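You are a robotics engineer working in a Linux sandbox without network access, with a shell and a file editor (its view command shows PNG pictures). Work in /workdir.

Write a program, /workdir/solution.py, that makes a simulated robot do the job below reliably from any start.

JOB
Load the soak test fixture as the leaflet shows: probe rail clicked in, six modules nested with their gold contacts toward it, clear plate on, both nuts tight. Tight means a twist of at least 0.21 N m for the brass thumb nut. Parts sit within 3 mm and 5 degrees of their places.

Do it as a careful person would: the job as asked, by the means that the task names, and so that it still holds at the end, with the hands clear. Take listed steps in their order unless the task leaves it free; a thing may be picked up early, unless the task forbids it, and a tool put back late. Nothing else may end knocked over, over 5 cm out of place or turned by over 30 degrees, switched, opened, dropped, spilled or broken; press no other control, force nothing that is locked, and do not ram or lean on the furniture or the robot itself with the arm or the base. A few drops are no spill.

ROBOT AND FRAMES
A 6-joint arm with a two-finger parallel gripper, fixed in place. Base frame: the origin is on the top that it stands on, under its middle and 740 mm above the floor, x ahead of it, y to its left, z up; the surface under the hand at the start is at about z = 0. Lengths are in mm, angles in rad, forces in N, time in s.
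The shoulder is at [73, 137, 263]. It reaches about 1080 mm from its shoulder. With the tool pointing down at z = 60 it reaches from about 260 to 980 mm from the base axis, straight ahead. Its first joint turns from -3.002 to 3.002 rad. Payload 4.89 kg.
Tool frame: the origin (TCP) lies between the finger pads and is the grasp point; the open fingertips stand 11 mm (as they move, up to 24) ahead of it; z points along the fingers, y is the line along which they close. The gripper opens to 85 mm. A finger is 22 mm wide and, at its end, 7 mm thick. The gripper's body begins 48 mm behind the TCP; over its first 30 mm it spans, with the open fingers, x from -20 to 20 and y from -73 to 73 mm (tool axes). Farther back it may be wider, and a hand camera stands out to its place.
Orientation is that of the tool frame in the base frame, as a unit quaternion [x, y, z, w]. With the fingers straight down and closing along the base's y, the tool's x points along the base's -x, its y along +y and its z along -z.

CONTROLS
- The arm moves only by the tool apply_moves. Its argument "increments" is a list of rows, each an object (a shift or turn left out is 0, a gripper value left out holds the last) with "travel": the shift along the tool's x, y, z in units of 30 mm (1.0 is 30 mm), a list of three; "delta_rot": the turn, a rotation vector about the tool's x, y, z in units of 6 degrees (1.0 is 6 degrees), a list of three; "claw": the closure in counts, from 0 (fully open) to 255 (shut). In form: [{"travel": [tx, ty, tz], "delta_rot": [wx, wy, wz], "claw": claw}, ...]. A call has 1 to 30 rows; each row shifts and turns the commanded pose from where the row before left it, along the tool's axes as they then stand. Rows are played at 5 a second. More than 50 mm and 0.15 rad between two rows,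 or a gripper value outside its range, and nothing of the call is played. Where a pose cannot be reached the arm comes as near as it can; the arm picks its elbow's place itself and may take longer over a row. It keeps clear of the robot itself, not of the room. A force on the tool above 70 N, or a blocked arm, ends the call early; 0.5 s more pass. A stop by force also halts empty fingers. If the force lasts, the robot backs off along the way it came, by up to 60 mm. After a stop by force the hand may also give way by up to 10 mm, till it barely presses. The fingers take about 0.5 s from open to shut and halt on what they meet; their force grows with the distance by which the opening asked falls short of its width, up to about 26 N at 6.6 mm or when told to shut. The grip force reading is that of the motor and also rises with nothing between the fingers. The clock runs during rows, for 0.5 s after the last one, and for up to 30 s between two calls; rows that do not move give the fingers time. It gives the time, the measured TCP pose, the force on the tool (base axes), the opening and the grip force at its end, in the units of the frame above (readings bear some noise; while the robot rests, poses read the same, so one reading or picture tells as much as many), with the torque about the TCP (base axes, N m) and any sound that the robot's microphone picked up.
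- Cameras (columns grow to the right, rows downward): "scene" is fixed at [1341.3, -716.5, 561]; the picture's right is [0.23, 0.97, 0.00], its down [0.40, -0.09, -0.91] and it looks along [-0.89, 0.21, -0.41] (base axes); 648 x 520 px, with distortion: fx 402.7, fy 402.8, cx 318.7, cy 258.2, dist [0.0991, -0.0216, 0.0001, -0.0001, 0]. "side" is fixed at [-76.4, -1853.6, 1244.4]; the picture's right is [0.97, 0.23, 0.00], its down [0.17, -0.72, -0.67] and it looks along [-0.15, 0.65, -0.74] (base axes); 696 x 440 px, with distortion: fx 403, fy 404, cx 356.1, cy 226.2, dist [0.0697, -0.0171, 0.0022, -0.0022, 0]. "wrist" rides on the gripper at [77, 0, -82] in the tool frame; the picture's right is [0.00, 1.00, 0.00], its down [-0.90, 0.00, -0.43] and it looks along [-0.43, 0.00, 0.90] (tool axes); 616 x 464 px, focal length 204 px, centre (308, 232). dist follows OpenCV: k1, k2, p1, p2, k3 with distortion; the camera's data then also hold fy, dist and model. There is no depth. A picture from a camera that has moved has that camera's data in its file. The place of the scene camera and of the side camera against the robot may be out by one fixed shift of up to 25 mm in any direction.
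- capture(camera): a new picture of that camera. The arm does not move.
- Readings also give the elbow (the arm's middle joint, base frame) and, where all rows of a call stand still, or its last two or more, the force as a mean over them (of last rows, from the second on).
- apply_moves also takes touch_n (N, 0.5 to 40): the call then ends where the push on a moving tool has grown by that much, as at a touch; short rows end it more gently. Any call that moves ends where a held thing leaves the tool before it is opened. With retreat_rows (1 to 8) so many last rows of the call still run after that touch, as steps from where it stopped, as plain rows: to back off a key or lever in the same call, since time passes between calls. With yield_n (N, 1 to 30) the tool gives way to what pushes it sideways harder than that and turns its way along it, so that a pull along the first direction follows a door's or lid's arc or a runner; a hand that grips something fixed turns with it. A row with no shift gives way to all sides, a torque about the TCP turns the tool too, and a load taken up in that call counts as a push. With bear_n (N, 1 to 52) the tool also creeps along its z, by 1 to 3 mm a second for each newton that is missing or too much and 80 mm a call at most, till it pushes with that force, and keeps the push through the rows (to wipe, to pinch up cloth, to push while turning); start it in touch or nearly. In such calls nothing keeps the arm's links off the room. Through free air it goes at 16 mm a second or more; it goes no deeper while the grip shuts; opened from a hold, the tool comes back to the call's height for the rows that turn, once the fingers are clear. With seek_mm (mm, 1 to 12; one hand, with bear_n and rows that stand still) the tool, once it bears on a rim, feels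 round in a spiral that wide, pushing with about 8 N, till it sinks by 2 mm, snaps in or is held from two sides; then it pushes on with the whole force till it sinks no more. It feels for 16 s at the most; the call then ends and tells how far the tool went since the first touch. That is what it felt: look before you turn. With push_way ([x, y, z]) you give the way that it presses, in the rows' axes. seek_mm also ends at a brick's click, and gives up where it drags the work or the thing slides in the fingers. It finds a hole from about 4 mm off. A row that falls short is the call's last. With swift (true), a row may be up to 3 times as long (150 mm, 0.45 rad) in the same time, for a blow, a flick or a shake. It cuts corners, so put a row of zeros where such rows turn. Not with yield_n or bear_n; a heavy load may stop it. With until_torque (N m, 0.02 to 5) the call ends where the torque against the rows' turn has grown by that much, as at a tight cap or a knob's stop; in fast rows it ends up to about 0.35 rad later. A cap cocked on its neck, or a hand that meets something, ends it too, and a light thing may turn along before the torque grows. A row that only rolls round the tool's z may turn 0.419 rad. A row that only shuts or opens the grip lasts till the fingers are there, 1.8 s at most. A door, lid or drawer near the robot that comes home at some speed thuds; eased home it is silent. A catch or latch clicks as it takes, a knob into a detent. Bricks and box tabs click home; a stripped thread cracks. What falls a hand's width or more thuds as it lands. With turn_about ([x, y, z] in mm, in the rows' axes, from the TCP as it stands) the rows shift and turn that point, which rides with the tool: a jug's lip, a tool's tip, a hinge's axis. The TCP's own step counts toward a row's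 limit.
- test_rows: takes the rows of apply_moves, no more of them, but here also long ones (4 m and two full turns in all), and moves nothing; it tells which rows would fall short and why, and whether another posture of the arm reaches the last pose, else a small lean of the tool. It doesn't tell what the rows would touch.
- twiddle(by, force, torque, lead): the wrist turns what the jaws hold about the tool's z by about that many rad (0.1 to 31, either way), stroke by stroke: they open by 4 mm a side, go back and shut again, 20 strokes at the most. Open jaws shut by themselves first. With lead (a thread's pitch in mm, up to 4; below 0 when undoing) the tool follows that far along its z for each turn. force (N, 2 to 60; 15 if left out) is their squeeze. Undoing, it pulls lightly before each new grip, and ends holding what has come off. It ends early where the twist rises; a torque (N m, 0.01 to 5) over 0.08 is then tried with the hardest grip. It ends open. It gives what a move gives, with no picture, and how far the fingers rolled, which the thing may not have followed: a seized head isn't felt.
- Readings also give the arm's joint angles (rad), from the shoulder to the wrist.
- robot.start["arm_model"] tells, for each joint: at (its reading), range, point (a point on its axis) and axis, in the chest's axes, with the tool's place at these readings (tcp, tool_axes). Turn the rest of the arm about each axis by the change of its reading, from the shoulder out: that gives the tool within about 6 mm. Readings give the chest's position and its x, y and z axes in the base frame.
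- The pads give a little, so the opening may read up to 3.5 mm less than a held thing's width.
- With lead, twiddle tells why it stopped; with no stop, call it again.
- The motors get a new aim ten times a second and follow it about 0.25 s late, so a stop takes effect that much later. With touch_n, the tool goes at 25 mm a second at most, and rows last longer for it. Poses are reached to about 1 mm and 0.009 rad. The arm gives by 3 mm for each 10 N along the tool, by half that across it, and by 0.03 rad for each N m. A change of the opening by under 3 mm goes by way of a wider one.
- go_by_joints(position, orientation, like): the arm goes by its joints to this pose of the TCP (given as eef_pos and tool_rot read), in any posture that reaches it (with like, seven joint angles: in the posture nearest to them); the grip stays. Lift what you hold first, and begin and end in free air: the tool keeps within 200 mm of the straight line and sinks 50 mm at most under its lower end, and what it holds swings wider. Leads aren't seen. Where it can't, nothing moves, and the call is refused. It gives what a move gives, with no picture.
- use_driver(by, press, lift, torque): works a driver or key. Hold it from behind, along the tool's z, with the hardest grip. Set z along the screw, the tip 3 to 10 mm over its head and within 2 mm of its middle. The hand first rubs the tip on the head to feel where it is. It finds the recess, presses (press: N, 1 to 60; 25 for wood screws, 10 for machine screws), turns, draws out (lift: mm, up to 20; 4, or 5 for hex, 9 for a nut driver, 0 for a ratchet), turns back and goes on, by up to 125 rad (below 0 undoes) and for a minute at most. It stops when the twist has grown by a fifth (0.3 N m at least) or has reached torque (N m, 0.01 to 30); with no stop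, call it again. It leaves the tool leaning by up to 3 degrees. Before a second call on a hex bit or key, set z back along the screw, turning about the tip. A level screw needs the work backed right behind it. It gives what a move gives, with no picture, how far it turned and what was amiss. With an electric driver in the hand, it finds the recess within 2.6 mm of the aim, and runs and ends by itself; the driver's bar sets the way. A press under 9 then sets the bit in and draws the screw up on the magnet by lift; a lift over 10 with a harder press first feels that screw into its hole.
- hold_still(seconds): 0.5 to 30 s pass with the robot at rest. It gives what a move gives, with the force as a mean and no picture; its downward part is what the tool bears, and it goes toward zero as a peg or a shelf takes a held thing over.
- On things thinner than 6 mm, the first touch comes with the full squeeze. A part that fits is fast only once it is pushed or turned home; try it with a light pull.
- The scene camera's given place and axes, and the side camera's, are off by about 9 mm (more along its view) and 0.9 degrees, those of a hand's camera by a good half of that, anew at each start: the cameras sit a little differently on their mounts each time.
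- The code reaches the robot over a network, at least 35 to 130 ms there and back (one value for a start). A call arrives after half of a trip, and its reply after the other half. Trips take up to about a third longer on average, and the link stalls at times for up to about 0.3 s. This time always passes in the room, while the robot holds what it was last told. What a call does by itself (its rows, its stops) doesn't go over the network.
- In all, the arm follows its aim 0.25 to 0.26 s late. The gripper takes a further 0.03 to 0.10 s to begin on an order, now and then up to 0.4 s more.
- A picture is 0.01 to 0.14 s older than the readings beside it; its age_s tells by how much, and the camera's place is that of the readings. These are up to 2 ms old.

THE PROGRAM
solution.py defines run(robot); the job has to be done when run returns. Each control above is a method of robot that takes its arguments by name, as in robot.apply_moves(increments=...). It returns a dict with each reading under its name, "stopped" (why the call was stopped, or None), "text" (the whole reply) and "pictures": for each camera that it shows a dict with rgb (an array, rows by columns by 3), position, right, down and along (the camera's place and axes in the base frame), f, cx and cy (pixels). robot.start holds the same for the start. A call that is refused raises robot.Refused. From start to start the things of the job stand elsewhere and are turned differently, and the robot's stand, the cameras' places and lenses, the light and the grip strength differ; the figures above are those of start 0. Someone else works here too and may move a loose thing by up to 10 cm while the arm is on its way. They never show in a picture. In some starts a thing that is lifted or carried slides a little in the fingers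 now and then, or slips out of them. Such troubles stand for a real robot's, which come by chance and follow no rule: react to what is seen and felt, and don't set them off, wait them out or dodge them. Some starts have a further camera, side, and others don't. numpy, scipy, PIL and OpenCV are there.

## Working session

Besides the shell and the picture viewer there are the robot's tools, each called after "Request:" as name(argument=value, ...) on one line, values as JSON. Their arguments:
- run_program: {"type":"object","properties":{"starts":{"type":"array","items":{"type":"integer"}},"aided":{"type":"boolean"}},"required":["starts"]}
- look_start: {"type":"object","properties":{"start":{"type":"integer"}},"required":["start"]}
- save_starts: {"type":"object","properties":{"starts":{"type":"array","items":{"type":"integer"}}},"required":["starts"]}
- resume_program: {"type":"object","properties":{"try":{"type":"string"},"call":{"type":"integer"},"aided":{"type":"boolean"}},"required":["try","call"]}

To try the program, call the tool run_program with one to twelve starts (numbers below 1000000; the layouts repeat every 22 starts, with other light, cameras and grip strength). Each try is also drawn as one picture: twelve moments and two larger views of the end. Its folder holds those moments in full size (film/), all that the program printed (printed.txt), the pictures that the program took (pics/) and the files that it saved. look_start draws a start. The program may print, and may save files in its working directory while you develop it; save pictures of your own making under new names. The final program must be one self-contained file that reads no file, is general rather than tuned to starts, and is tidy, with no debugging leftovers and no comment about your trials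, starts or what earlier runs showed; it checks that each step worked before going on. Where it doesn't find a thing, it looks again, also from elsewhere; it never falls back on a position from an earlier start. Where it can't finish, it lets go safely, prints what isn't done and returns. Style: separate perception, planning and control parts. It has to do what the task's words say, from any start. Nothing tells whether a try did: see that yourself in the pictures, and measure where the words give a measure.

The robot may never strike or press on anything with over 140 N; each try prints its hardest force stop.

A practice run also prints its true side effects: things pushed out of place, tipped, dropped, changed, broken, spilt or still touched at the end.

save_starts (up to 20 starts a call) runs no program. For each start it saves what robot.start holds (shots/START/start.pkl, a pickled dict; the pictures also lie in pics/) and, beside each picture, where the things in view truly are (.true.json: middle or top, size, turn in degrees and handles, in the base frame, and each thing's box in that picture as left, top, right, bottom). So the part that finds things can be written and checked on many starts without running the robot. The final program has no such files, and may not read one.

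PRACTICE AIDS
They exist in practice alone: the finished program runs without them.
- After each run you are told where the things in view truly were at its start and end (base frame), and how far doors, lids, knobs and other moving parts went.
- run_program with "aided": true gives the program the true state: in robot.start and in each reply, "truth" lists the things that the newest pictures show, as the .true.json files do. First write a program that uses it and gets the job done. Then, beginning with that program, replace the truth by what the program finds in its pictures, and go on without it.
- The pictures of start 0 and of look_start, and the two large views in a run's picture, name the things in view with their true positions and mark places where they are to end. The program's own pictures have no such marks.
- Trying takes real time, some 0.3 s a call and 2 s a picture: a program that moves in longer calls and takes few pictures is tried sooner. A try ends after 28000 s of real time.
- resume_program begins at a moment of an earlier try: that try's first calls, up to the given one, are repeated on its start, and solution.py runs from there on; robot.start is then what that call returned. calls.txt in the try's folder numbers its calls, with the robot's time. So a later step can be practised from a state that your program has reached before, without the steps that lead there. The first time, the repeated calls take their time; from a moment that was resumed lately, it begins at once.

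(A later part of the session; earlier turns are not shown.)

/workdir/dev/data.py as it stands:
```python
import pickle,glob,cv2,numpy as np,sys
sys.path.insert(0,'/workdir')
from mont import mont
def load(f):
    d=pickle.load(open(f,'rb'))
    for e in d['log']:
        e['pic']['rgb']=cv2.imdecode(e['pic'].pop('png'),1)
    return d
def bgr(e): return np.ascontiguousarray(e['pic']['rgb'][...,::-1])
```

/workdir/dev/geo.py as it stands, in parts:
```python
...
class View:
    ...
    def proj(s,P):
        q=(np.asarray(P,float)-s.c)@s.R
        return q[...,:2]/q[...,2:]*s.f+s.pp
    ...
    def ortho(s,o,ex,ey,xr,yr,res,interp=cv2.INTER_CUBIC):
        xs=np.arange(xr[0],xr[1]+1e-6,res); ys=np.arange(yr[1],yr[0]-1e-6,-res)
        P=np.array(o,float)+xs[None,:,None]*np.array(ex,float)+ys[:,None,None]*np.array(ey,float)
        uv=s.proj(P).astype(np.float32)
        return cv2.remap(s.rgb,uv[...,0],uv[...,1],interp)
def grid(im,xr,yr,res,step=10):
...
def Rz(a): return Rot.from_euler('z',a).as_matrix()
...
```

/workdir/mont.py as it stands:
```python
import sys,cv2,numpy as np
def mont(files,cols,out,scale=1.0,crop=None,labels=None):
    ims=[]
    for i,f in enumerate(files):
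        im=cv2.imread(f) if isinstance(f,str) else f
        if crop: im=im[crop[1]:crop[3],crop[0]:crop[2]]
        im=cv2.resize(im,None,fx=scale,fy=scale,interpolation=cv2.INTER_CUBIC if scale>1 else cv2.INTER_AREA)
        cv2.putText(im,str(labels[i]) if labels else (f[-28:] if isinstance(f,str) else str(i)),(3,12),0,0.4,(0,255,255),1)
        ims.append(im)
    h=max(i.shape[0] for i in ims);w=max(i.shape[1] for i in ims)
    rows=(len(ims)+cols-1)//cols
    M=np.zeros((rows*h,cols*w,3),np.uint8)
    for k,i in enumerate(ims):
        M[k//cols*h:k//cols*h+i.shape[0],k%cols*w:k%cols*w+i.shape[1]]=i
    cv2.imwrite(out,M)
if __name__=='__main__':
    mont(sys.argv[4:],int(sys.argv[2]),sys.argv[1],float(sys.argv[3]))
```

View /workdir/tmp/a.png

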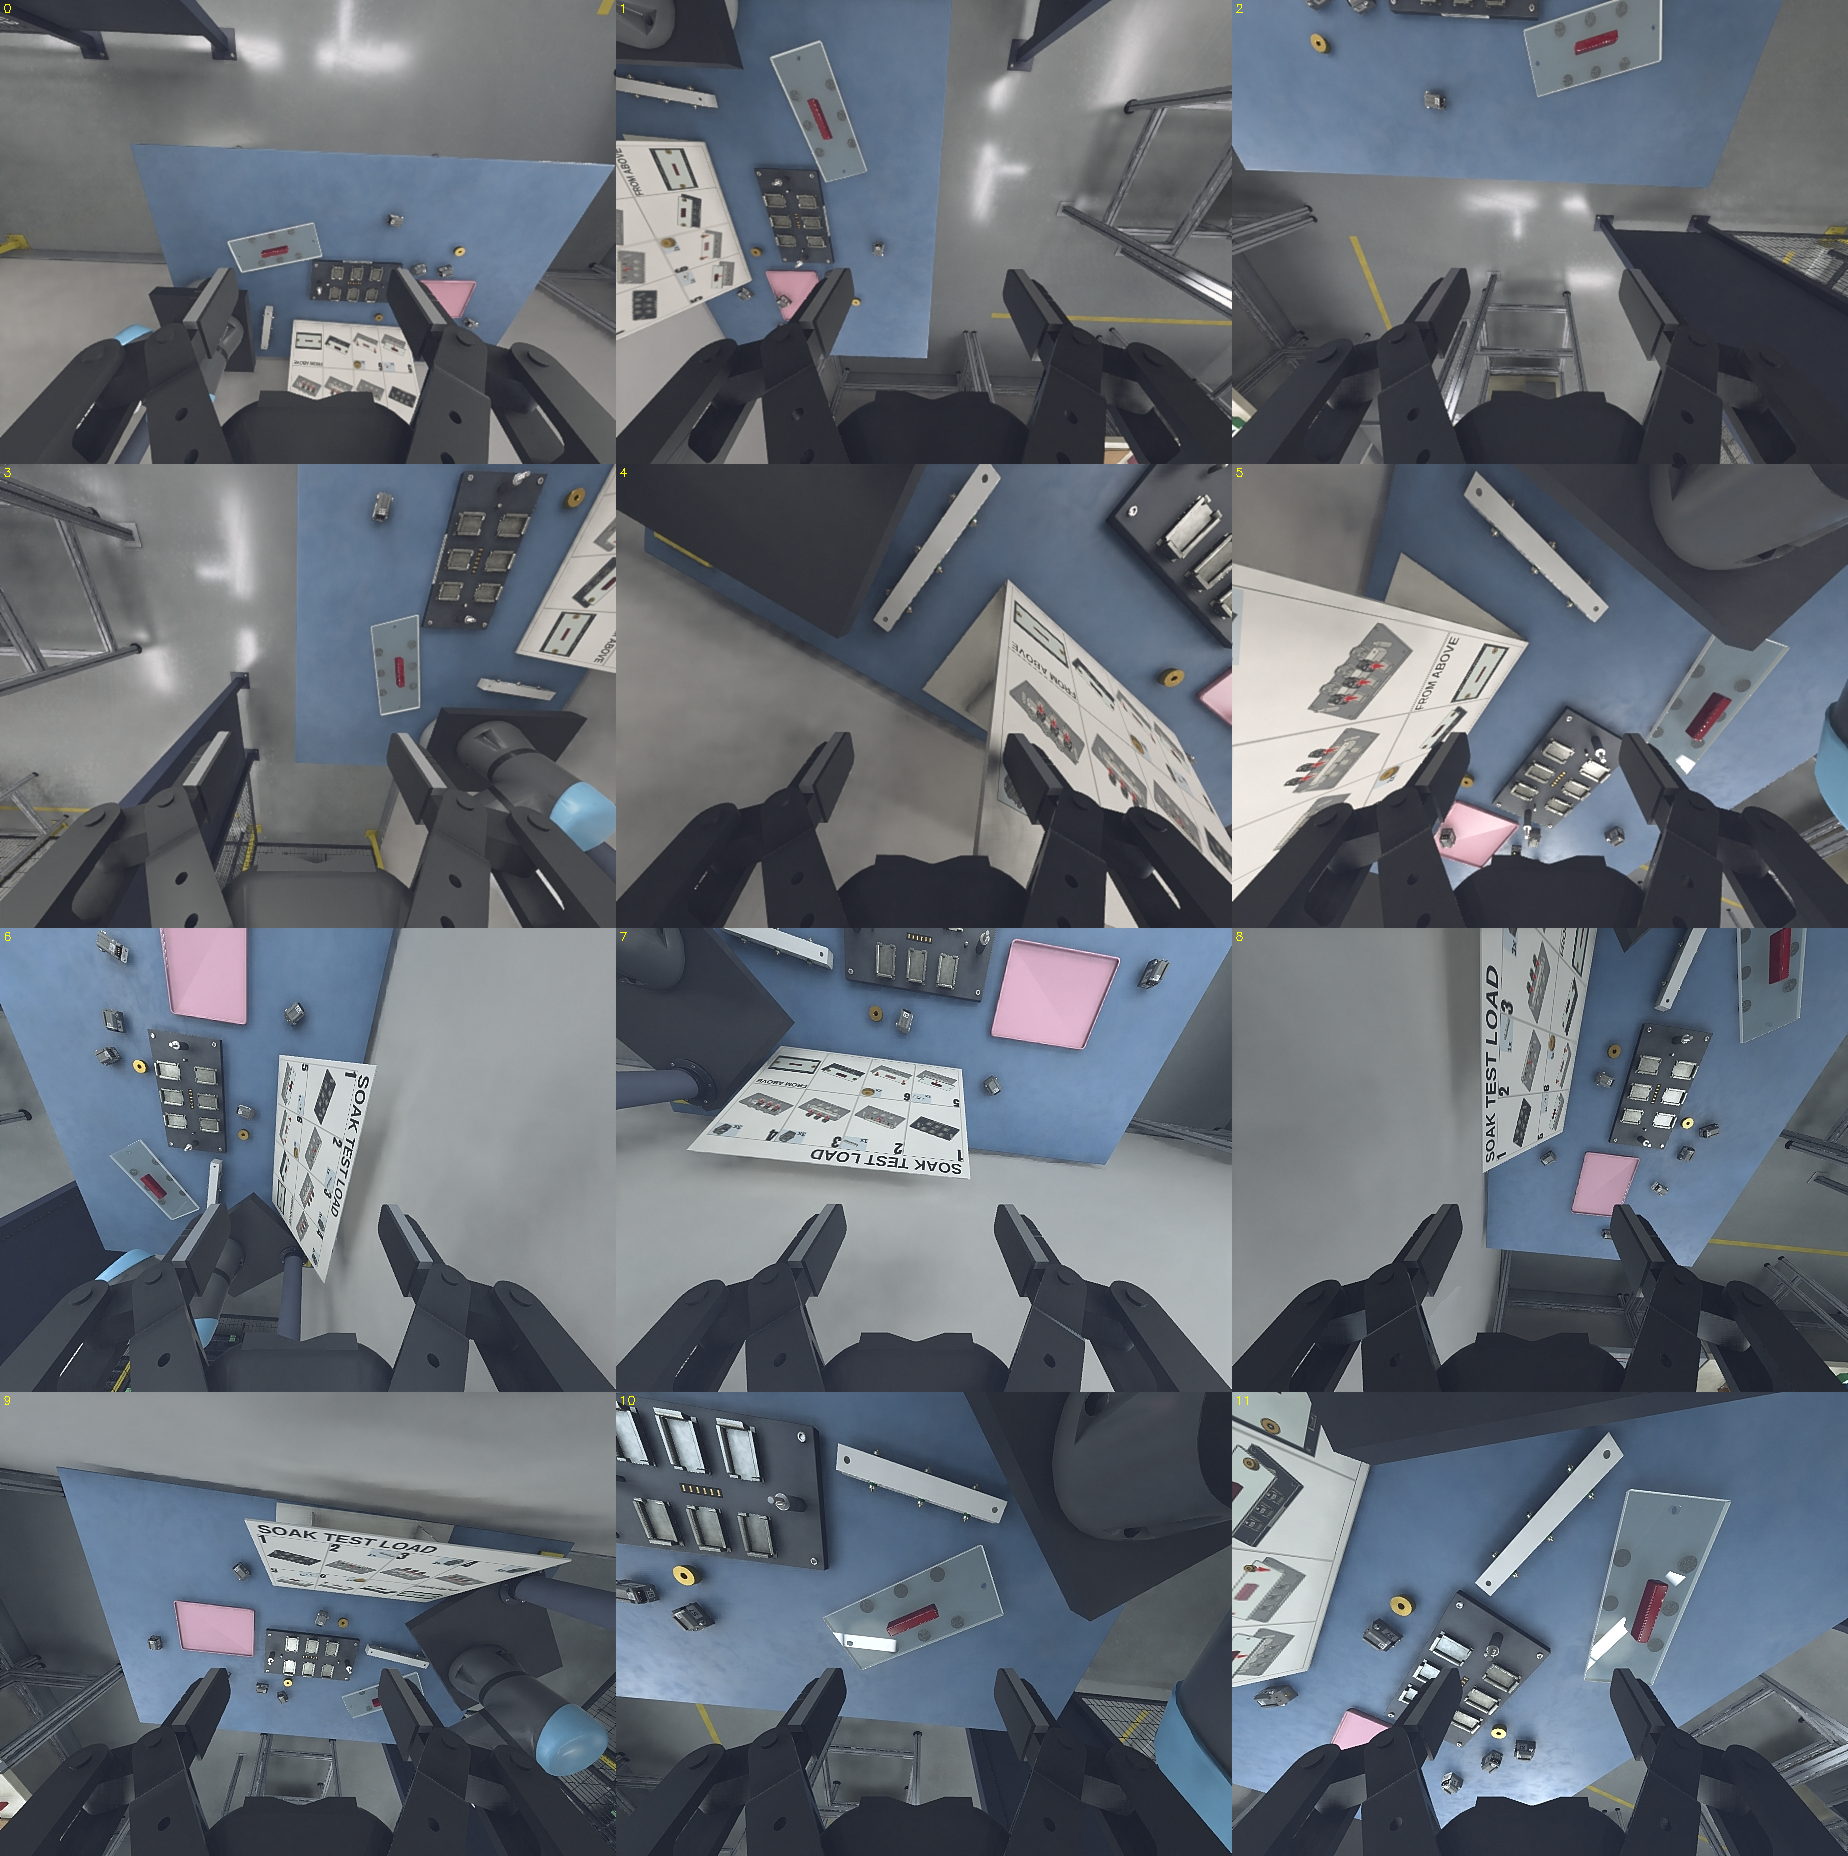

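Request:
run_program(starts=[22,23,24,25,26,27,28,30,31,32,33,34], aided=true)

```text
start 22: the program ran to its end; ended at 109 s after 79 calls; force stops 0; side effects: none; picture: runs/015_start22/film.png
truly, at the start (base frame, mm): silver sensor module middle [373.0, 105.0, 18.0], turned 35.0 degrees; silver sensor module middle [247.0, -170.0, 14.0], turned -39.0 degrees; silver sensor module middle [659.0, -144.0, 14.0], turned 148.0 degrees; silver sensor module middle [212.0, -62.0, 14.0], turned -136.0 degrees; silver sensor module middle [325.0, -192.0, 14.0], turned 152.0 degrees; silver sensor module middle [370.0, -232.0, 14.0], turned -59.0 degrees; clear hold-down plate middle [540.0, -413.0, 19.0], turned -133.0 degrees; white probe rail middle [729.0, -303.0, 13.0], turned -18.0 degrees; brass thumb nut middle [381.0, -299.0, 7.0], turned -25.0 degrees; brass thumb nut middle [578.0, -29.0, 7.0], turned 157.0 degrees; leaflet middle [715.0, 43.0, 133.0], turned -44.0 degrees; pink antistatic tray middle [356.0, 94.0, 5.0], turned -36.0 degrees
truly, at the end (base frame, mm): silver sensor module middle [373.0, 105.0, 18.0], turned 35.0 degrees; silver sensor module middle [247.0, -170.0, 14.0], turned -39.0 degrees; silver sensor module middle [659.0, -144.0, 14.0], turned 148.0 degrees; silver sensor module middle [212.0, -62.0, 14.0], turned -136.0 degrees; silver sensor module middle [325.0, -192.0, 14.0], turned 152.0 degrees; silver sensor module middle [370.0, -232.0, 14.0], turned -59.0 degrees; clear hold-down plate middle [540.0, -413.0, 19.0], turned -133.0 degrees; white probe rail middle [729.0, -303.0, 13.0], turned -18.0 degrees; brass thumb nut middle [381.0, -299.0, 7.0], turned -25.0 degrees; brass thumb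 nut middle [578.0, -29.0, 7.0], turned 157.0 degrees; pink antistatic tray middle [356.0, 94.0, 5.0], turned -36.0 degrees; leaflet middle [715.0, 43.0, 133.0], turned -44.0 degrees
10

start 23: the program ran to its end; ended at 93 s after 77 calls; force stops 0; side effects: none; picture: runs/015_start23/film.png
truly, at the start (base frame, mm): silver sensor module middle [844.0, -385.0, 18.0], turned -128.0 degrees; silver sensor module middle [660.0, -118.0, 14.0], turned 54.0 degrees; silver sensor module middle [791.0, -116.0, 14.0], turned -135.0 degrees; silver sensor module middle [580.0, -107.0, 14.0], turned -128.0 degrees; silver sensor module middle [941.0, -386.0, 14.0], turned -140.0 degrees; silver sensor module middle [537.0, -444.0, 14.0], turned 33.0 degrees; clear hold-down plate middle [135.0, -271.0, 19.0], turned 179.0 degrees; white probe rail middle [307.0, -394.0, 13.0], turned -14.0 degrees; brass thumb nut middle [456.0, -170.0, 7.0], turned 27.0 degrees; brass thumb nut middle [520.0, -377.0, 7.0], turned 117.0 degrees; pink antistatic tray middle [803.0, -339.0, 5.0], turned -175.0 degrees
truly, at the end (base frame, mm): silver sensor module middle [844.0, -385.0, 18.0], turned -128.0 degrees; silver sensor module middle [660.0, -118.0, 14.0], turned 54.0 degrees; silver sensor module middle [791.0, -116.0, 14.0], turned -135.0 degrees; silver sensor module middle [580.0, -107.0, 14.0], turned -128.0 degrees; silver sensor module middle [941.0, -386.0, 14.0], turned -140.0 degrees; silver sensor module middle [537.0, -444.0, 14.0], turned 33.0 degrees; clear hold-down plate middle [135.0, -271.0, 19.0], turned 179.0 degrees; white probe rail middle [307.0, -394.0, 13.0], turned -14.0 degrees; brass thumb nut middle [456.0,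 -170.0, 7.0], turned 27.0 degrees; brass thumb nut middle [520.0, -377.0, 7.0], turned 117.0 degrees; pink antistatic tray middle [803.0, -339.0, 5.0], turned -175.0 degrees
10

start 24: the program ran to its end; ended at 98 s after 77 calls; force stops 0; side effects: none; picture: runs/015_start24/film.png
truly, at the start (base frame, mm): silver sensor module middle [686.0, -440.0, 14.0], turned -23.0 degrees; silver sensor module middle [602.0, -94.0, 14.0], turned -66.0 degrees; silver sensor module middle [964.0, -290.0, 14.0], turned 40.0 degrees; silver sensor module middle [726.0, -120.0, 14.0], turned -3.0 degrees; silver sensor module middle [801.0, -372.0, 18.0], turned 144.0 degrees; silver sensor module middle [673.0, -331.0, 18.0], turned -179.0 degrees; clear hold-down plate middle [130.0, -267.0, 19.0], turned 175.0 degrees; white probe rail middle [169.0, -387.0, 13.0], turned -177.0 degrees; brass thumb nut middle [541.0, -110.0, 7.0], turned 2.0 degrees; brass thumb nut middle [755.0, -470.0, 7.0], turned 53.0 degrees; leaflet middle [480.0, -579.0, 133.0], turned 180.0 degrees; pink antistatic tray middle [765.0, -330.0, 5.0], turned 180.0 degrees
truly, at the end (base frame, mm): silver sensor module middle [686.0, -440.0, 14.0], turned -23.0 degrees; silver sensor module middle [602.0, -94.0, 14.0], turned -66.0 degrees; silver sensor module middle [964.0, -290.0, 14.0], turned 40.0 degrees; silver sensor module middle [726.0, -120.0, 14.0], turned -3.0 degrees; silver sensor module middle [801.0, -372.0, 18.0], turned 144.0 degrees; silver sensor module middle [673.0, -331.0, 18.0], turned -179.0 degrees; clear hold-down plate middle [130.0, -267.0, 19.0], turned 175.0 degrees; white probe rail middle [169.0, -387.0, 13.0], turned -177.0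 degrees; brass thumb nut middle [541.0, -110.0, 7.0], turned 2.0 degrees; brass thumb nut middle [755.0, -470.0, 7.0], turned 53.0 degrees; pink antistatic tray middle [765.0, -330.0, 5.0], turned 180.0 degrees
10

start 25: the program ran to its end; ended at 85 s after 78 calls; force stops 0; side effects: none; picture: runs/015_start25/film.png
truly, at the start (base frame, mm): silver sensor module middle [841.0, -303.0, 18.0], turned -137.0 degrees; silver sensor module middle [936.0, -202.0, 14.0], turned 115.0 degrees; silver sensor module middle [792.0, -115.0, 14.0], turned -143.0 degrees; silver sensor module middle [598.0, -63.0, 14.0], turned 175.0 degrees; silver sensor module middle [670.0, -126.0, 14.0], turned 145.0 degrees; silver sensor module middle [740.0, -348.0, 18.0], turned -114.0 degrees; clear hold-down plate middle [128.0, -295.0, 19.0], turned -39.0 degrees; white probe rail middle [528.0, -414.0, 13.0], turned 19.0 degrees; brass thumb nut middle [774.0, -474.0, 7.0], turned -145.0 degrees; brass thumb nut middle [549.0, -147.0, 7.0], turned -113.0 degrees
truly, at the end (base frame, mm): silver sensor module middle [841.0, -303.0, 18.0], turned -137.0 degrees; silver sensor module middle [936.0, -202.0, 14.0], turned 115.0 degrees; silver sensor module middle [792.0, -115.0, 14.0], turned -143.0 degrees; silver sensor module middle [598.0, -63.0, 14.0], turned 175.0 degrees; silver sensor module middle [670.0, -126.0, 14.0], turned 145.0 degrees; silver sensor module middle [740.0, -348.0, 18.0], turned -114.0 degrees; clear hold-down plate middle [128.0, -295.0, 19.0], turned -39.0 degrees; white probe rail middle [528.0, -414.0, 13.0], turned 19.0 degrees; brass thumb nut middle [774.0, -474.0, 7.0], turned -145.0 degrees; brass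 thumb nut middle [549.0, -147.0, 7.0], turned -113.0 degrees; pink antistatic tray middle [763.0, -333.0, 5.0], turned 177.0 degrees
10

start 26: the program ran to its end; ended at 80 s after 76 calls; force stops 0; side effects: none; picture: runs/015_start26/film.png
truly, at the start (base frame, mm): silver sensor module middle [778.0, -217.0, 14.0], turned 38.0 degrees; silver sensor module middle [676.0, -394.0, 18.0], turned 111.0 degrees; silver sensor module middle [543.0, -123.0, 14.0], turned 137.0 degrees; silver sensor module middle [847.0, -190.0, 14.0], turned -109.0 degrees; silver sensor module middle [823.0, -394.0, 18.0], turned 50.0 degrees; silver sensor module middle [619.0, -159.0, 14.0], turned 179.0 degrees; clear hold-down plate middle [154.0, -495.0, 19.0], turned -79.0 degrees; white probe rail middle [455.0, -408.0, 13.0], turned -20.0 degrees; brass thumb nut middle [432.0, -163.0, 7.0], turned -27.0 degrees; brass thumb nut middle [778.0, -123.0, 7.0], turned -71.0 degrees; leaflet middle [480.0, -579.0, 133.0], turned 180.0 degrees
truly, at the end (base frame, mm): silver sensor module middle [778.0, -217.0, 14.0], turned 38.0 degrees; silver sensor module middle [676.0, -394.0, 18.0], turned 111.0 degrees; silver sensor module middle [543.0, -123.0, 14.0], turned 137.0 degrees; silver sensor module middle [847.0, -190.0, 14.0], turned -109.0 degrees; silver sensor module middle [823.0, -394.0, 18.0], turned 50.0 degrees; silver sensor module middle [619.0, -159.0, 14.0], turned 179.0 degrees; clear hold-down plate middle [154.0, -495.0, 19.0], turned -79.0 degrees; white probe rail middle [455.0, -408.0, 13.0], turned -20.0 degrees; brass thumb nut middle [432.0, -163.0, 7.0], turned -27.0 degrees; brass thumb nut middle [778.0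, -123.0, 7.0], turned -71.0 degrees; pink antistatic tray middle [751.0, -357.0, 5.0], turned 172.0 degrees
10

start 27: the program ran to its end; ended at 107 s after 79 calls; force stops 0; side effects: none; picture: runs/015_start27/film.png
truly, at the start (base frame, mm): silver sensor module middle [825.0, -455.0, 14.0], turned 57.0 degrees; silver sensor module middle [547.0, -99.0, 14.0], turned -124.0 degrees; silver sensor module middle [742.0, -470.0, 14.0], turned 93.0 degrees; silver sensor module middle [758.0, -165.0, 14.0], turned -119.0 degrees; silver sensor module middle [936.0, -223.0, 14.0], turned 115.0 degrees; silver sensor module middle [561.0, -421.0, 14.0], turned -170.0 degrees; clear hold-down plate middle [182.0, -291.0, 19.0], turned -178.0 degrees; white probe rail middle [133.0, -486.0, 13.0], turned 57.0 degrees; brass thumb nut middle [412.0, -110.0, 7.0], turned -121.0 degrees; brass thumb nut middle [712.0, -102.0, 7.0], turned -141.0 degrees; leaflet middle [480.0, -579.0, 133.0], turned 180.0 degrees; pink antistatic tray middle [765.0, -330.0, 5.0], turned 180.0 degrees
truly, at the end (base frame, mm): silver sensor module middle [825.0, -455.0, 14.0], turned 57.0 degrees; silver sensor module middle [547.0, -99.0, 14.0], turned -124.0 degrees; silver sensor module middle [742.0, -470.0, 14.0], turned 93.0 degrees; silver sensor module middle [758.0, -165.0, 14.0], turned -119.0 degrees; silver sensor module middle [936.0, -223.0, 14.0], turned 115.0 degrees; silver sensor module middle [561.0, -421.0, 14.0], turned -170.0 degrees; clear hold-down plate middle [182.0, -291.0, 19.0], turned -178.0 degrees; white probe rail middle [133.0, -486.0, 13.0], turned 57.0 degrees; brass thumb nut middle [412.0, -110.0, 7.0],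 turned -121.0 degrees; brass thumb nut middle [712.0, -102.0, 7.0], turned -141.0 degrees; pink antistatic tray middle [765.0, -330.0, 5.0], turned 180.0 degrees
10

start 28: the program ran to its end; ended at 78 s after 77 calls; force stops 0; side effects: none; picture: runs/015_start28/film.png
truly, at the start (base frame, mm): silver sensor module middle [785.0, -274.0, 18.0], turned 4.0 degrees; silver sensor module middle [841.0, -374.0, 18.0], turned 110.0 degrees; silver sensor module middle [706.0, -285.0, 18.0], turned 140.0 degrees; silver sensor module middle [822.0, -127.0, 14.0], turned -55.0 degrees; silver sensor module middle [589.0, -405.0, 14.0], turned -33.0 degrees; silver sensor module middle [586.0, -112.0, 14.0], turned -83.0 degrees; clear hold-down plate middle [171.0, -265.0, 19.0], turned 179.0 degrees; white probe rail middle [270.0, -404.0, 13.0], turned 7.0 degrees; brass thumb nut middle [674.0, -196.0, 7.0], turned 13.0 degrees; brass thumb nut middle [505.0, -129.0, 7.0], turned -40.0 degrees; leaflet middle [483.0, -568.0, 133.0], turned -177.0 degrees
truly, at the end (base frame, mm): silver sensor module middle [785.0, -274.0, 18.0], turned 4.0 degrees; silver sensor module middle [841.0, -374.0, 18.0], turned 110.0 degrees; silver sensor module middle [706.0, -285.0, 18.0], turned 140.0 degrees; silver sensor module middle [822.0, -127.0, 14.0], turned -55.0 degrees; silver sensor module middle [589.0, -405.0, 14.0], turned -33.0 degrees; silver sensor module middle [586.0, -112.0, 14.0], turned -83.0 degrees; clear hold-down plate middle [171.0, -265.0, 19.0], turned 179.0 degrees; white probe rail middle [270.0, -404.0, 13.0], turned 7.0 degrees; brass thumb nut middle [674.0, -196.0, 7.0], turned 13.0 degrees; brass thumb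 nut middle [505.0, -129.0, 7.0], turned -40.0 degrees; pink antistatic tray middle [765.0, -330.0, 5.0], turned -180.0 degrees
10

start 30: the program ran to its end; ended at 116 s after 81 calls; force stops 0; side effects: none; picture: runs/015_start30/film.png
truly, at the start (base frame, mm): silver sensor module middle [492.0, -422.0, 14.0], turned 161.0 degrees; silver sensor module middle [861.0, -495.0, 14.0], turned -66.0 degrees; silver sensor module middle [424.0, -135.0, 14.0], turned -18.0 degrees; silver sensor module middle [922.0, -357.0, 14.0], turned -44.0 degrees; silver sensor module middle [954.0, -164.0, 14.0], turned 167.0 degrees; silver sensor module middle [388.0, -403.0, 14.0], turned 137.0 degrees; clear hold-down plate middle [144.0, -291.0, 19.0], turned 180.0 degrees; white probe rail middle [118.0, -437.0, 13.0], turned 11.0 degrees; brass thumb nut middle [574.0, -416.0, 7.0], turned 136.0 degrees; brass thumb nut middle [607.0, -115.0, 7.0], turned -60.0 degrees; leaflet middle [462.0, -578.0, 133.0], turned -177.0 degrees; pink antistatic tray middle [765.0, -330.0, 5.0], turned 180.0 degrees
truly, at the end (base frame, mm): silver sensor module middle [492.0, -422.0, 14.0], turned 161.0 degrees; silver sensor module middle [861.0, -495.0, 14.0], turned -66.0 degrees; silver sensor module middle [424.0, -135.0, 14.0], turned -18.0 degrees; silver sensor module middle [922.0, -357.0, 14.0], turned -44.0 degrees; silver sensor module middle [954.0, -164.0, 14.0], turned 167.0 degrees; silver sensor module middle [388.0, -403.0, 14.0], turned 137.0 degrees; clear hold-down plate middle [144.0, -291.0, 19.0], turned 180.0 degrees; white probe rail middle [118.0, -437.0, 13.0], turned 11.0 degrees; brass thumb nut middle [574.0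, -416.0, 7.0], turned 136.0 degrees; brass thumb nut middle [607.0, -115.0, 7.0], turned -60.0 degrees; pink antistatic tray middle [765.0, -330.0, 5.0], turned 180.0 degrees
10

start 31: the program ran to its end; ended at 83 s after 76 calls; force stops 0; side effects: none; picture: runs/015_start31/film.png
truly, at the start (base frame, mm): silver sensor module middle [810.0, -178.0, 14.0], turned 173.0 degrees; silver sensor module middle [817.0, -344.0, 18.0], turned -120.0 degrees; silver sensor module middle [808.0, -266.0, 18.0], turned 177.0 degrees; silver sensor module middle [684.0, -12.0, 14.0], turned -28.0 degrees; silver sensor module middle [726.0, -270.0, 18.0], turned 89.0 degrees; silver sensor module middle [776.0, -497.0, 14.0], turned 11.0 degrees; clear hold-down plate middle [246.0, -239.0, 19.0], turned 100.0 degrees; white probe rail middle [287.0, -434.0, 13.0], turned 178.0 degrees; brass thumb nut middle [558.0, -84.0, 7.0], turned 4.0 degrees; brass thumb nut middle [576.0, -420.0, 7.0], turned 63.0 degrees
truly, at the end (base frame, mm): silver sensor module middle [810.0, -178.0, 14.0], turned 173.0 degrees; silver sensor module middle [817.0, -344.0, 18.0], turned -120.0 degrees; silver sensor module middle [808.0, -266.0, 18.0], turned 177.0 degrees; silver sensor module middle [684.0, -12.0, 14.0], turned -28.0 degrees; silver sensor module middle [726.0, -270.0, 18.0], turned 89.0 degrees; silver sensor module middle [776.0, -497.0, 14.0], turned 11.0 degrees; clear hold-down plate middle [246.0, -239.0, 19.0], turned 100.0 degrees; white probe rail middle [287.0, -434.0, 13.0], turned 178.0 degrees; brass thumb nut middle [558.0, -84.0, 7.0], turned 4.0 degrees; brass thumb nut middle [576.0, -420.0, 7.0], turned 63.0 degrees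; pink antistatic tray middle [782.0, -322.0, 5.0], turned 177.0 degrees
10

start 32: the program ran to its end; ended at 75 s after 76 calls; force stops 0; side effects: none; picture: runs/015_start32/film.png
truly, at the start (base frame, mm): silver sensor module middle [873.0, -139.0, 14.0], turned -1.0 degrees; silver sensor module middle [595.0, -96.0, 14.0], turned 54.0 degrees; silver sensor module middle [671.0, -200.0, 14.0], turned -4.0 degrees; silver sensor module middle [805.0, -72.0, 14.0], turned 111.0 degrees; silver sensor module middle [588.0, -401.0, 14.0], turned -29.0 degrees; silver sensor module middle [817.0, -276.0, 18.0], turned -14.0 degrees; clear hold-down plate middle [167.0, -253.0, 19.0], turned 179.0 degrees; white probe rail middle [220.0, -376.0, 13.0], turned -177.0 degrees; brass thumb nut middle [441.0, -115.0, 7.0], turned -141.0 degrees; brass thumb nut middle [929.0, -341.0, 7.0], turned -160.0 degrees; leaflet middle [475.0, -568.0, 133.0], turned 175.0 degrees
truly, at the end (base frame, mm): silver sensor module middle [873.0, -139.0, 14.0], turned -1.0 degrees; silver sensor module middle [595.0, -96.0, 14.0], turned 54.0 degrees; silver sensor module middle [671.0, -200.0, 14.0], turned -4.0 degrees; silver sensor module middle [805.0, -72.0, 14.0], turned 111.0 degrees; silver sensor module middle [588.0, -401.0, 14.0], turned -29.0 degrees; silver sensor module middle [817.0, -276.0, 18.0], turned -14.0 degrees; clear hold-down plate middle [167.0, -253.0, 19.0], turned 179.0 degrees; white probe rail middle [220.0, -376.0, 13.0], turned -177.0 degrees; brass thumb nut middle [441.0, -115.0, 7.0], turned -141.0 degrees; brass thumb nut middle [929.0, -341.0, 7.0], turned -160.0 degrees; pink antistatic tray middle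 [765.0, -330.0, 5.0], turned 180.0 degrees
10

start 33: the program ran to its end; ended at 86 s after 78 calls; force stops 0; side effects: none; picture: runs/015_start33/film.png
truly, at the start (base frame, mm): silver sensor module middle [742.0, -505.0, 14.0], turned -80.0 degrees; silver sensor module middle [901.0, -157.0, 14.0], turned 71.0 degrees; silver sensor module middle [794.0, -358.0, 18.0], turned -118.0 degrees; silver sensor module middle [537.0, -56.0, 14.0], turned 18.0 degrees; silver sensor module middle [801.0, -159.0, 14.0], turned -48.0 degrees; silver sensor module middle [534.0, -412.0, 14.0], turned -53.0 degrees; clear hold-down plate middle [149.0, -258.0, 19.0], turned -176.0 degrees; white probe rail middle [222.0, -381.0, 13.0], turned 12.0 degrees; brass thumb nut middle [413.0, -415.0, 7.0], turned -72.0 degrees; brass thumb nut middle [493.0, -150.0, 7.0], turned 104.0 degrees
truly, at the end (base frame, mm): silver sensor module middle [742.0, -505.0, 14.0], turned -80.0 degrees; silver sensor module middle [901.0, -157.0, 14.0], turned 71.0 degrees; silver sensor module middle [794.0, -358.0, 18.0], turned -118.0 degrees; silver sensor module middle [537.0, -56.0, 14.0], turned 18.0 degrees; silver sensor module middle [801.0, -159.0, 14.0], turned -48.0 degrees; silver sensor module middle [534.0, -412.0, 14.0], turned -53.0 degrees; clear hold-down plate middle [149.0, -258.0, 19.0], turned -176.0 degrees; white probe rail middle [222.0, -381.0, 13.0], turned 12.0 degrees; brass thumb nut middle [413.0, -415.0, 7.0], turned -72.0 degrees; brass thumb nut middle [493.0, -150.0, 7.0], turned 104.0 degrees; pink antistatic tray middle [765.0, -330.0, 5.0], turned -180.0 degrees
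10
STOP .1, 148.1, 654.6]
out of reach, approached as far as the arm can: row 1 (row 1: the arm would meet the robot's body; short by 21.0 mm and 0.0 rad)
joints allow a turn about the tool's z of: [0.0, -3.84]
chest position: [0.1, 0.0, 263.1]
chest axes: [[1.0, 0.0, 0.0], [0.0, 1.0, 0.0], [0.0, 0.0, 1.0]]

start 34: the program ran to its end; ended at 83 s after 76 calls; force stops 0; side effects: none; picture: runs/015_start34/film.png
truly, at the start (base frame, mm): silver sensor module middle [723.0, -217.0, 14.0], turned 22.0 degrees; silver sensor module middle [615.0, -398.0, 14.0], turned -139.0 degrees; silver sensor module middle [433.0, -138.0, 14.0], turned -168.0 degrees; silver sensor module middle [886.0, -122.0, 14.0], turned 36.0 degrees; silver sensor module middle [581.0, -91.0, 14.0], turned 41.0 degrees; silver sensor module middle [442.0, -408.0, 14.0], turned 121.0 degrees; clear hold-down plate middle [285.0, -169.0, 19.0], turned -95.0 degrees; white probe rail middle [178.0, -461.0, 13.0], turned -113.0 degrees; brass thumb nut middle [352.0, -389.0, 7.0], turned 78.0 degrees; brass thumb nut middle [788.0, -197.0, 7.0], turned 52.0 degrees; leaflet middle [540.0, -572.0, 133.0], turned 179.0 degrees
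truly, at the end (base frame, mm): silver sensor module middle [723.0, -217.0, 14.0], turned 22.0 degrees; silver sensor module middle [615.0, -398.0, 14.0], turned -139.0 degrees; silver sensor module middle [433.0, -138.0, 14.0], turned -168.0 degrees; silver sensor module middle [886.0, -122.0, 14.0], turned 36.0 degrees; silver sensor module middle [581.0, -91.0, 14.0], turned 41.0 degrees; silver sensor module middle [442.0, -408.0, 14.0], turned 121.0 degrees; clear hold-down plate middle [285.0, -169.0, 19.0], turned -95.0 degrees; white probe rail middle [178.0, -461.0, 13.0], turned -113.0 degrees; brass thumb nut middle [352.0, -389.0, 7.0], turned 78.0 degrees; brass thumb nut middle [788.0, -197.0, 7.0], turned 52.0 degrees; pink antistatic tray middle [765.0, -330.0, 5.0], turned -180.0 degrees
10
```

```bash
cd /workdir; python - <<'E'
import sys; sys.path.insert(0,'/workdir/dev')
from data import *
from geo import *
ims=[]
d=load('/workdir/runs/014_start29/data.pkl'); e=load('/workdir/runs/014_start41/data.pkl')
for x in (d['log'][3],d['log'][4],d['log'][5],e['log'][1],e['log'][3],e['log'][11]):
    v=View(x['pic']); im=v.ortho([0,0,100],[1,0,0],[0,1,0],(-250,300),(-300,250),1.0); im=(255*(im/255.)**.6).astype(np.uint8)
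    ims.append(grid(im,(-250,300),(-300,250),1.0,50))
mont(ims,3,'/workdir/tmp/a.png')
E
```

```text
(no output)
```

View /workdir/tmp/a.png

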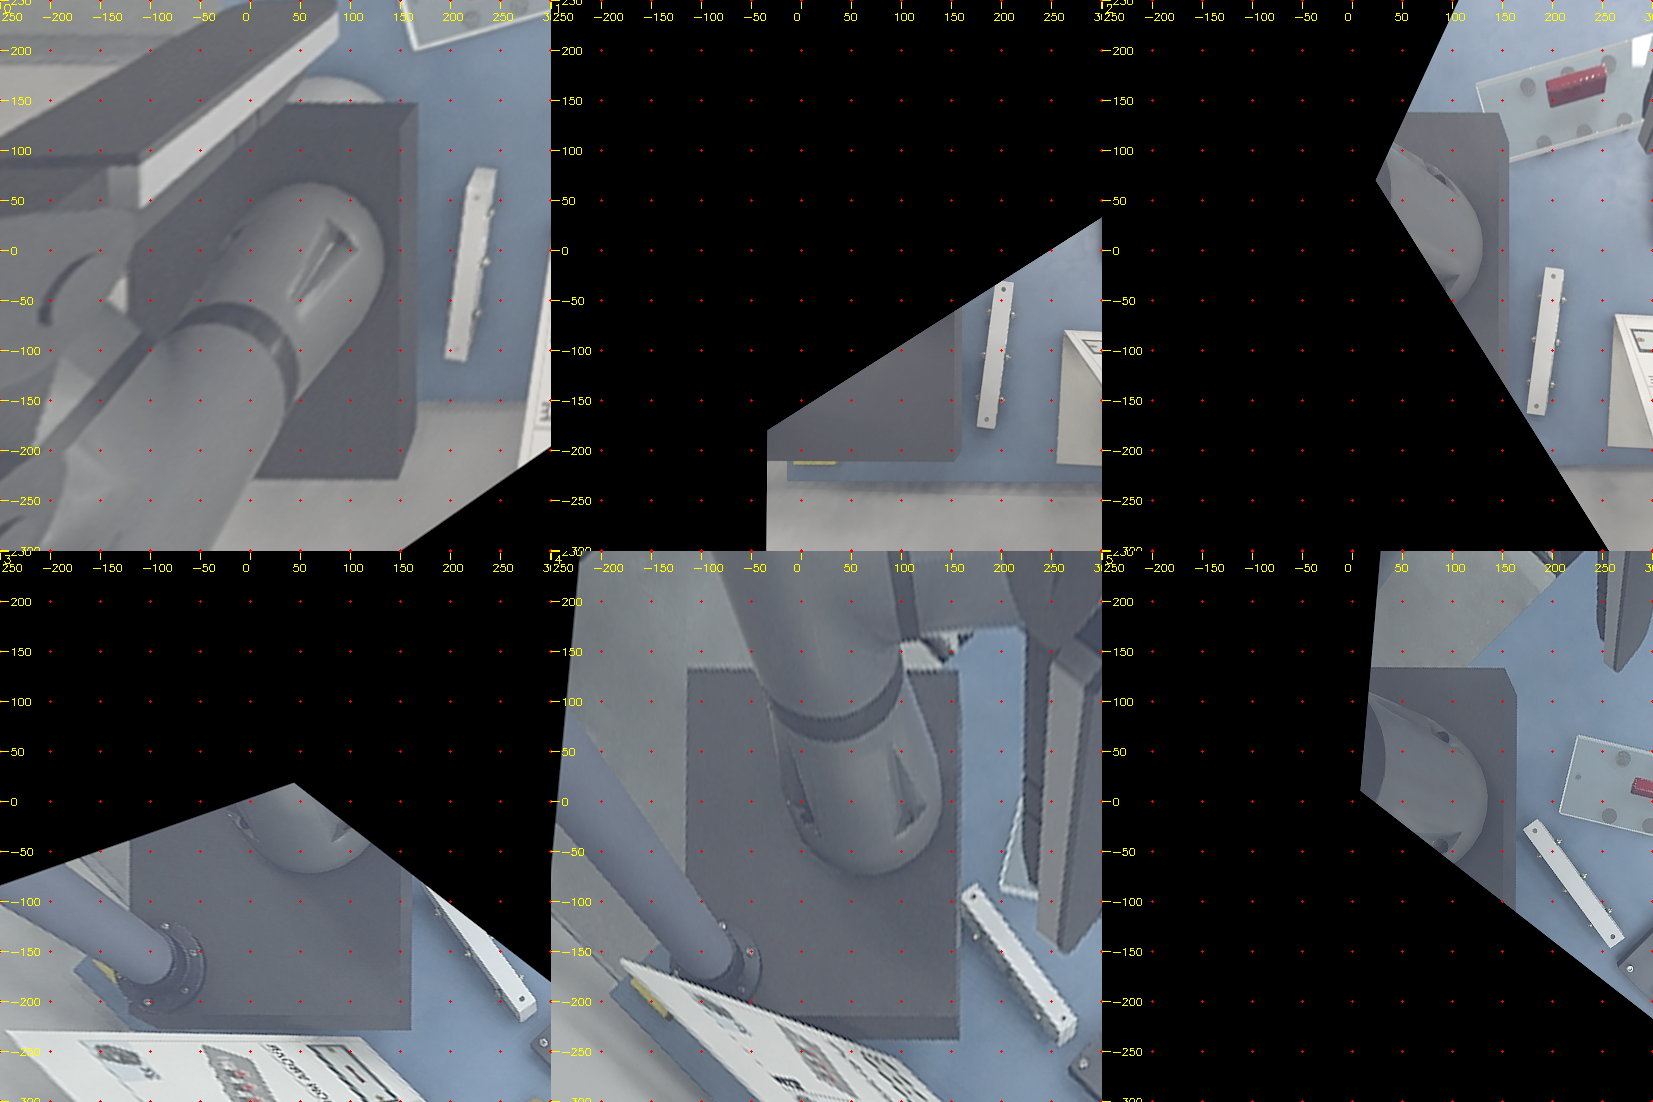

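```bash
cd /workdir; python - <<'E'
import sys; sys.path.insert(0,'/workdir/dev')
from data import *
from geo import *
ims=[];lab=[]
for f in sorted(glob.glob('/workdir/runs/01[45]_start*/data.pkl')):
    d=load(f); row=[]
    for e in d['log']:
        if e['tag']=='near' and 'module' in e['truth']['name']:
            v=View(e['pic']); u=v.proj(e['truth']['centre']); 
            row.append(cv2.getRectSubPix(bgr(e),(76,76),(float(u[0]),float(u[1]))))
    row=(row+[np.zeros((76,76,3),np.uint8)]*12)[:12]
    ims+=row; lab+=[f.split('/')[-2][-2:]]+['']*11
mont(ims,12,'/workdir/tmp/a.png',1.9,labels=lab)
E
```

```text
(no output)
```

View /workdir/tmp/a.png

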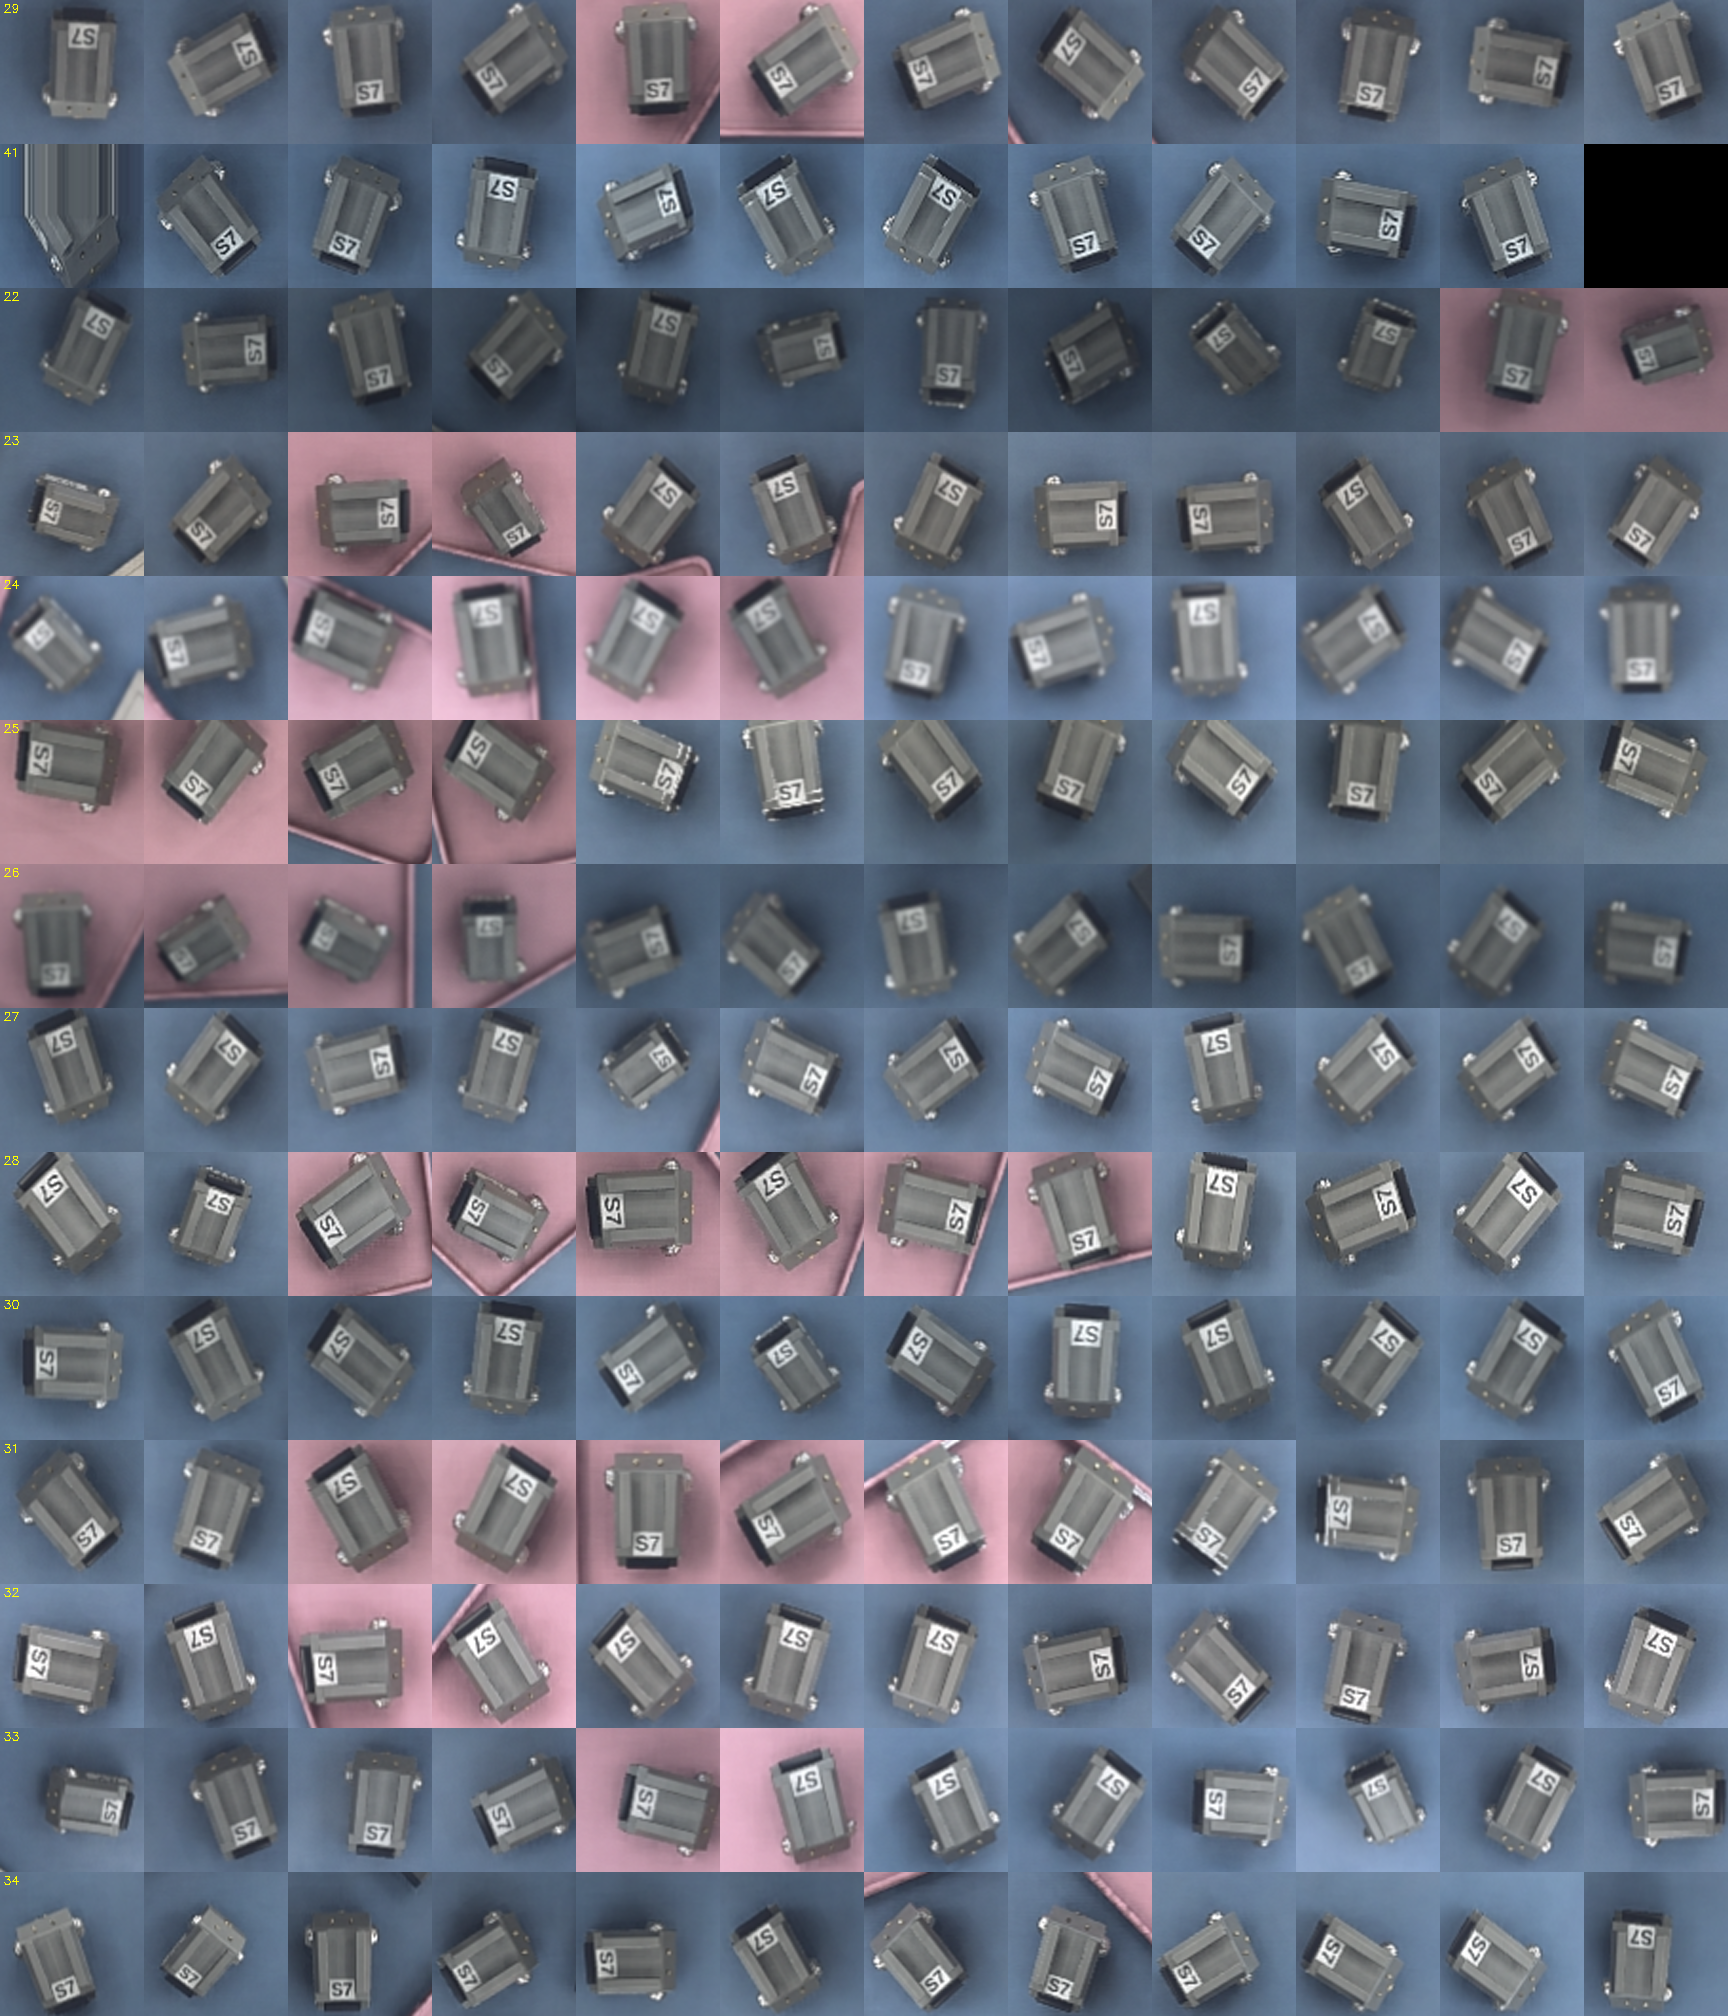

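```bash
cd /workdir; python - <<'E'
import sys; sys.path.insert(0,'/workdir/dev')
from data import *
from geo import *
ims=[];lab=[]
for f in sorted(glob.glob('/workdir/runs/01[45]_start*/data.pkl'))[::2]:
    d=load(f); row=[]
    for name,h,n in (('plate',14,1),('rail',26,1),('nut',14,3)):
      k=0
      for e in d['log']:
        if e['tag']=='near' and name in e['truth']['name'] and k<n:
            k+=1
            v=View(e['pic']); t=e['truth']; R=Rz(np.radians(t['yaw']))
            if name=='plate': im=v.ortho([*t['centre'][:2],h],R[:,0],R[:,1],(-150,150),(-70,70),.55)
            elif name=='rail': im=v.ortho([*t['centre'][:2],h],R[:,0],R[:,1],(-120,120),(-70,70),.55)
            else: im=v.ortho([*t['centre'][:2],h],R[:,0],R[:,1],(-26,26),(-26,26),52/254)
            row.append(im[:254,:,::-1])
    ims.append(np.hstack(row))
cv2.imwrite('/workdir/tmp/a.png',np.vstack(ims))
E
```

```text
(no output)
```

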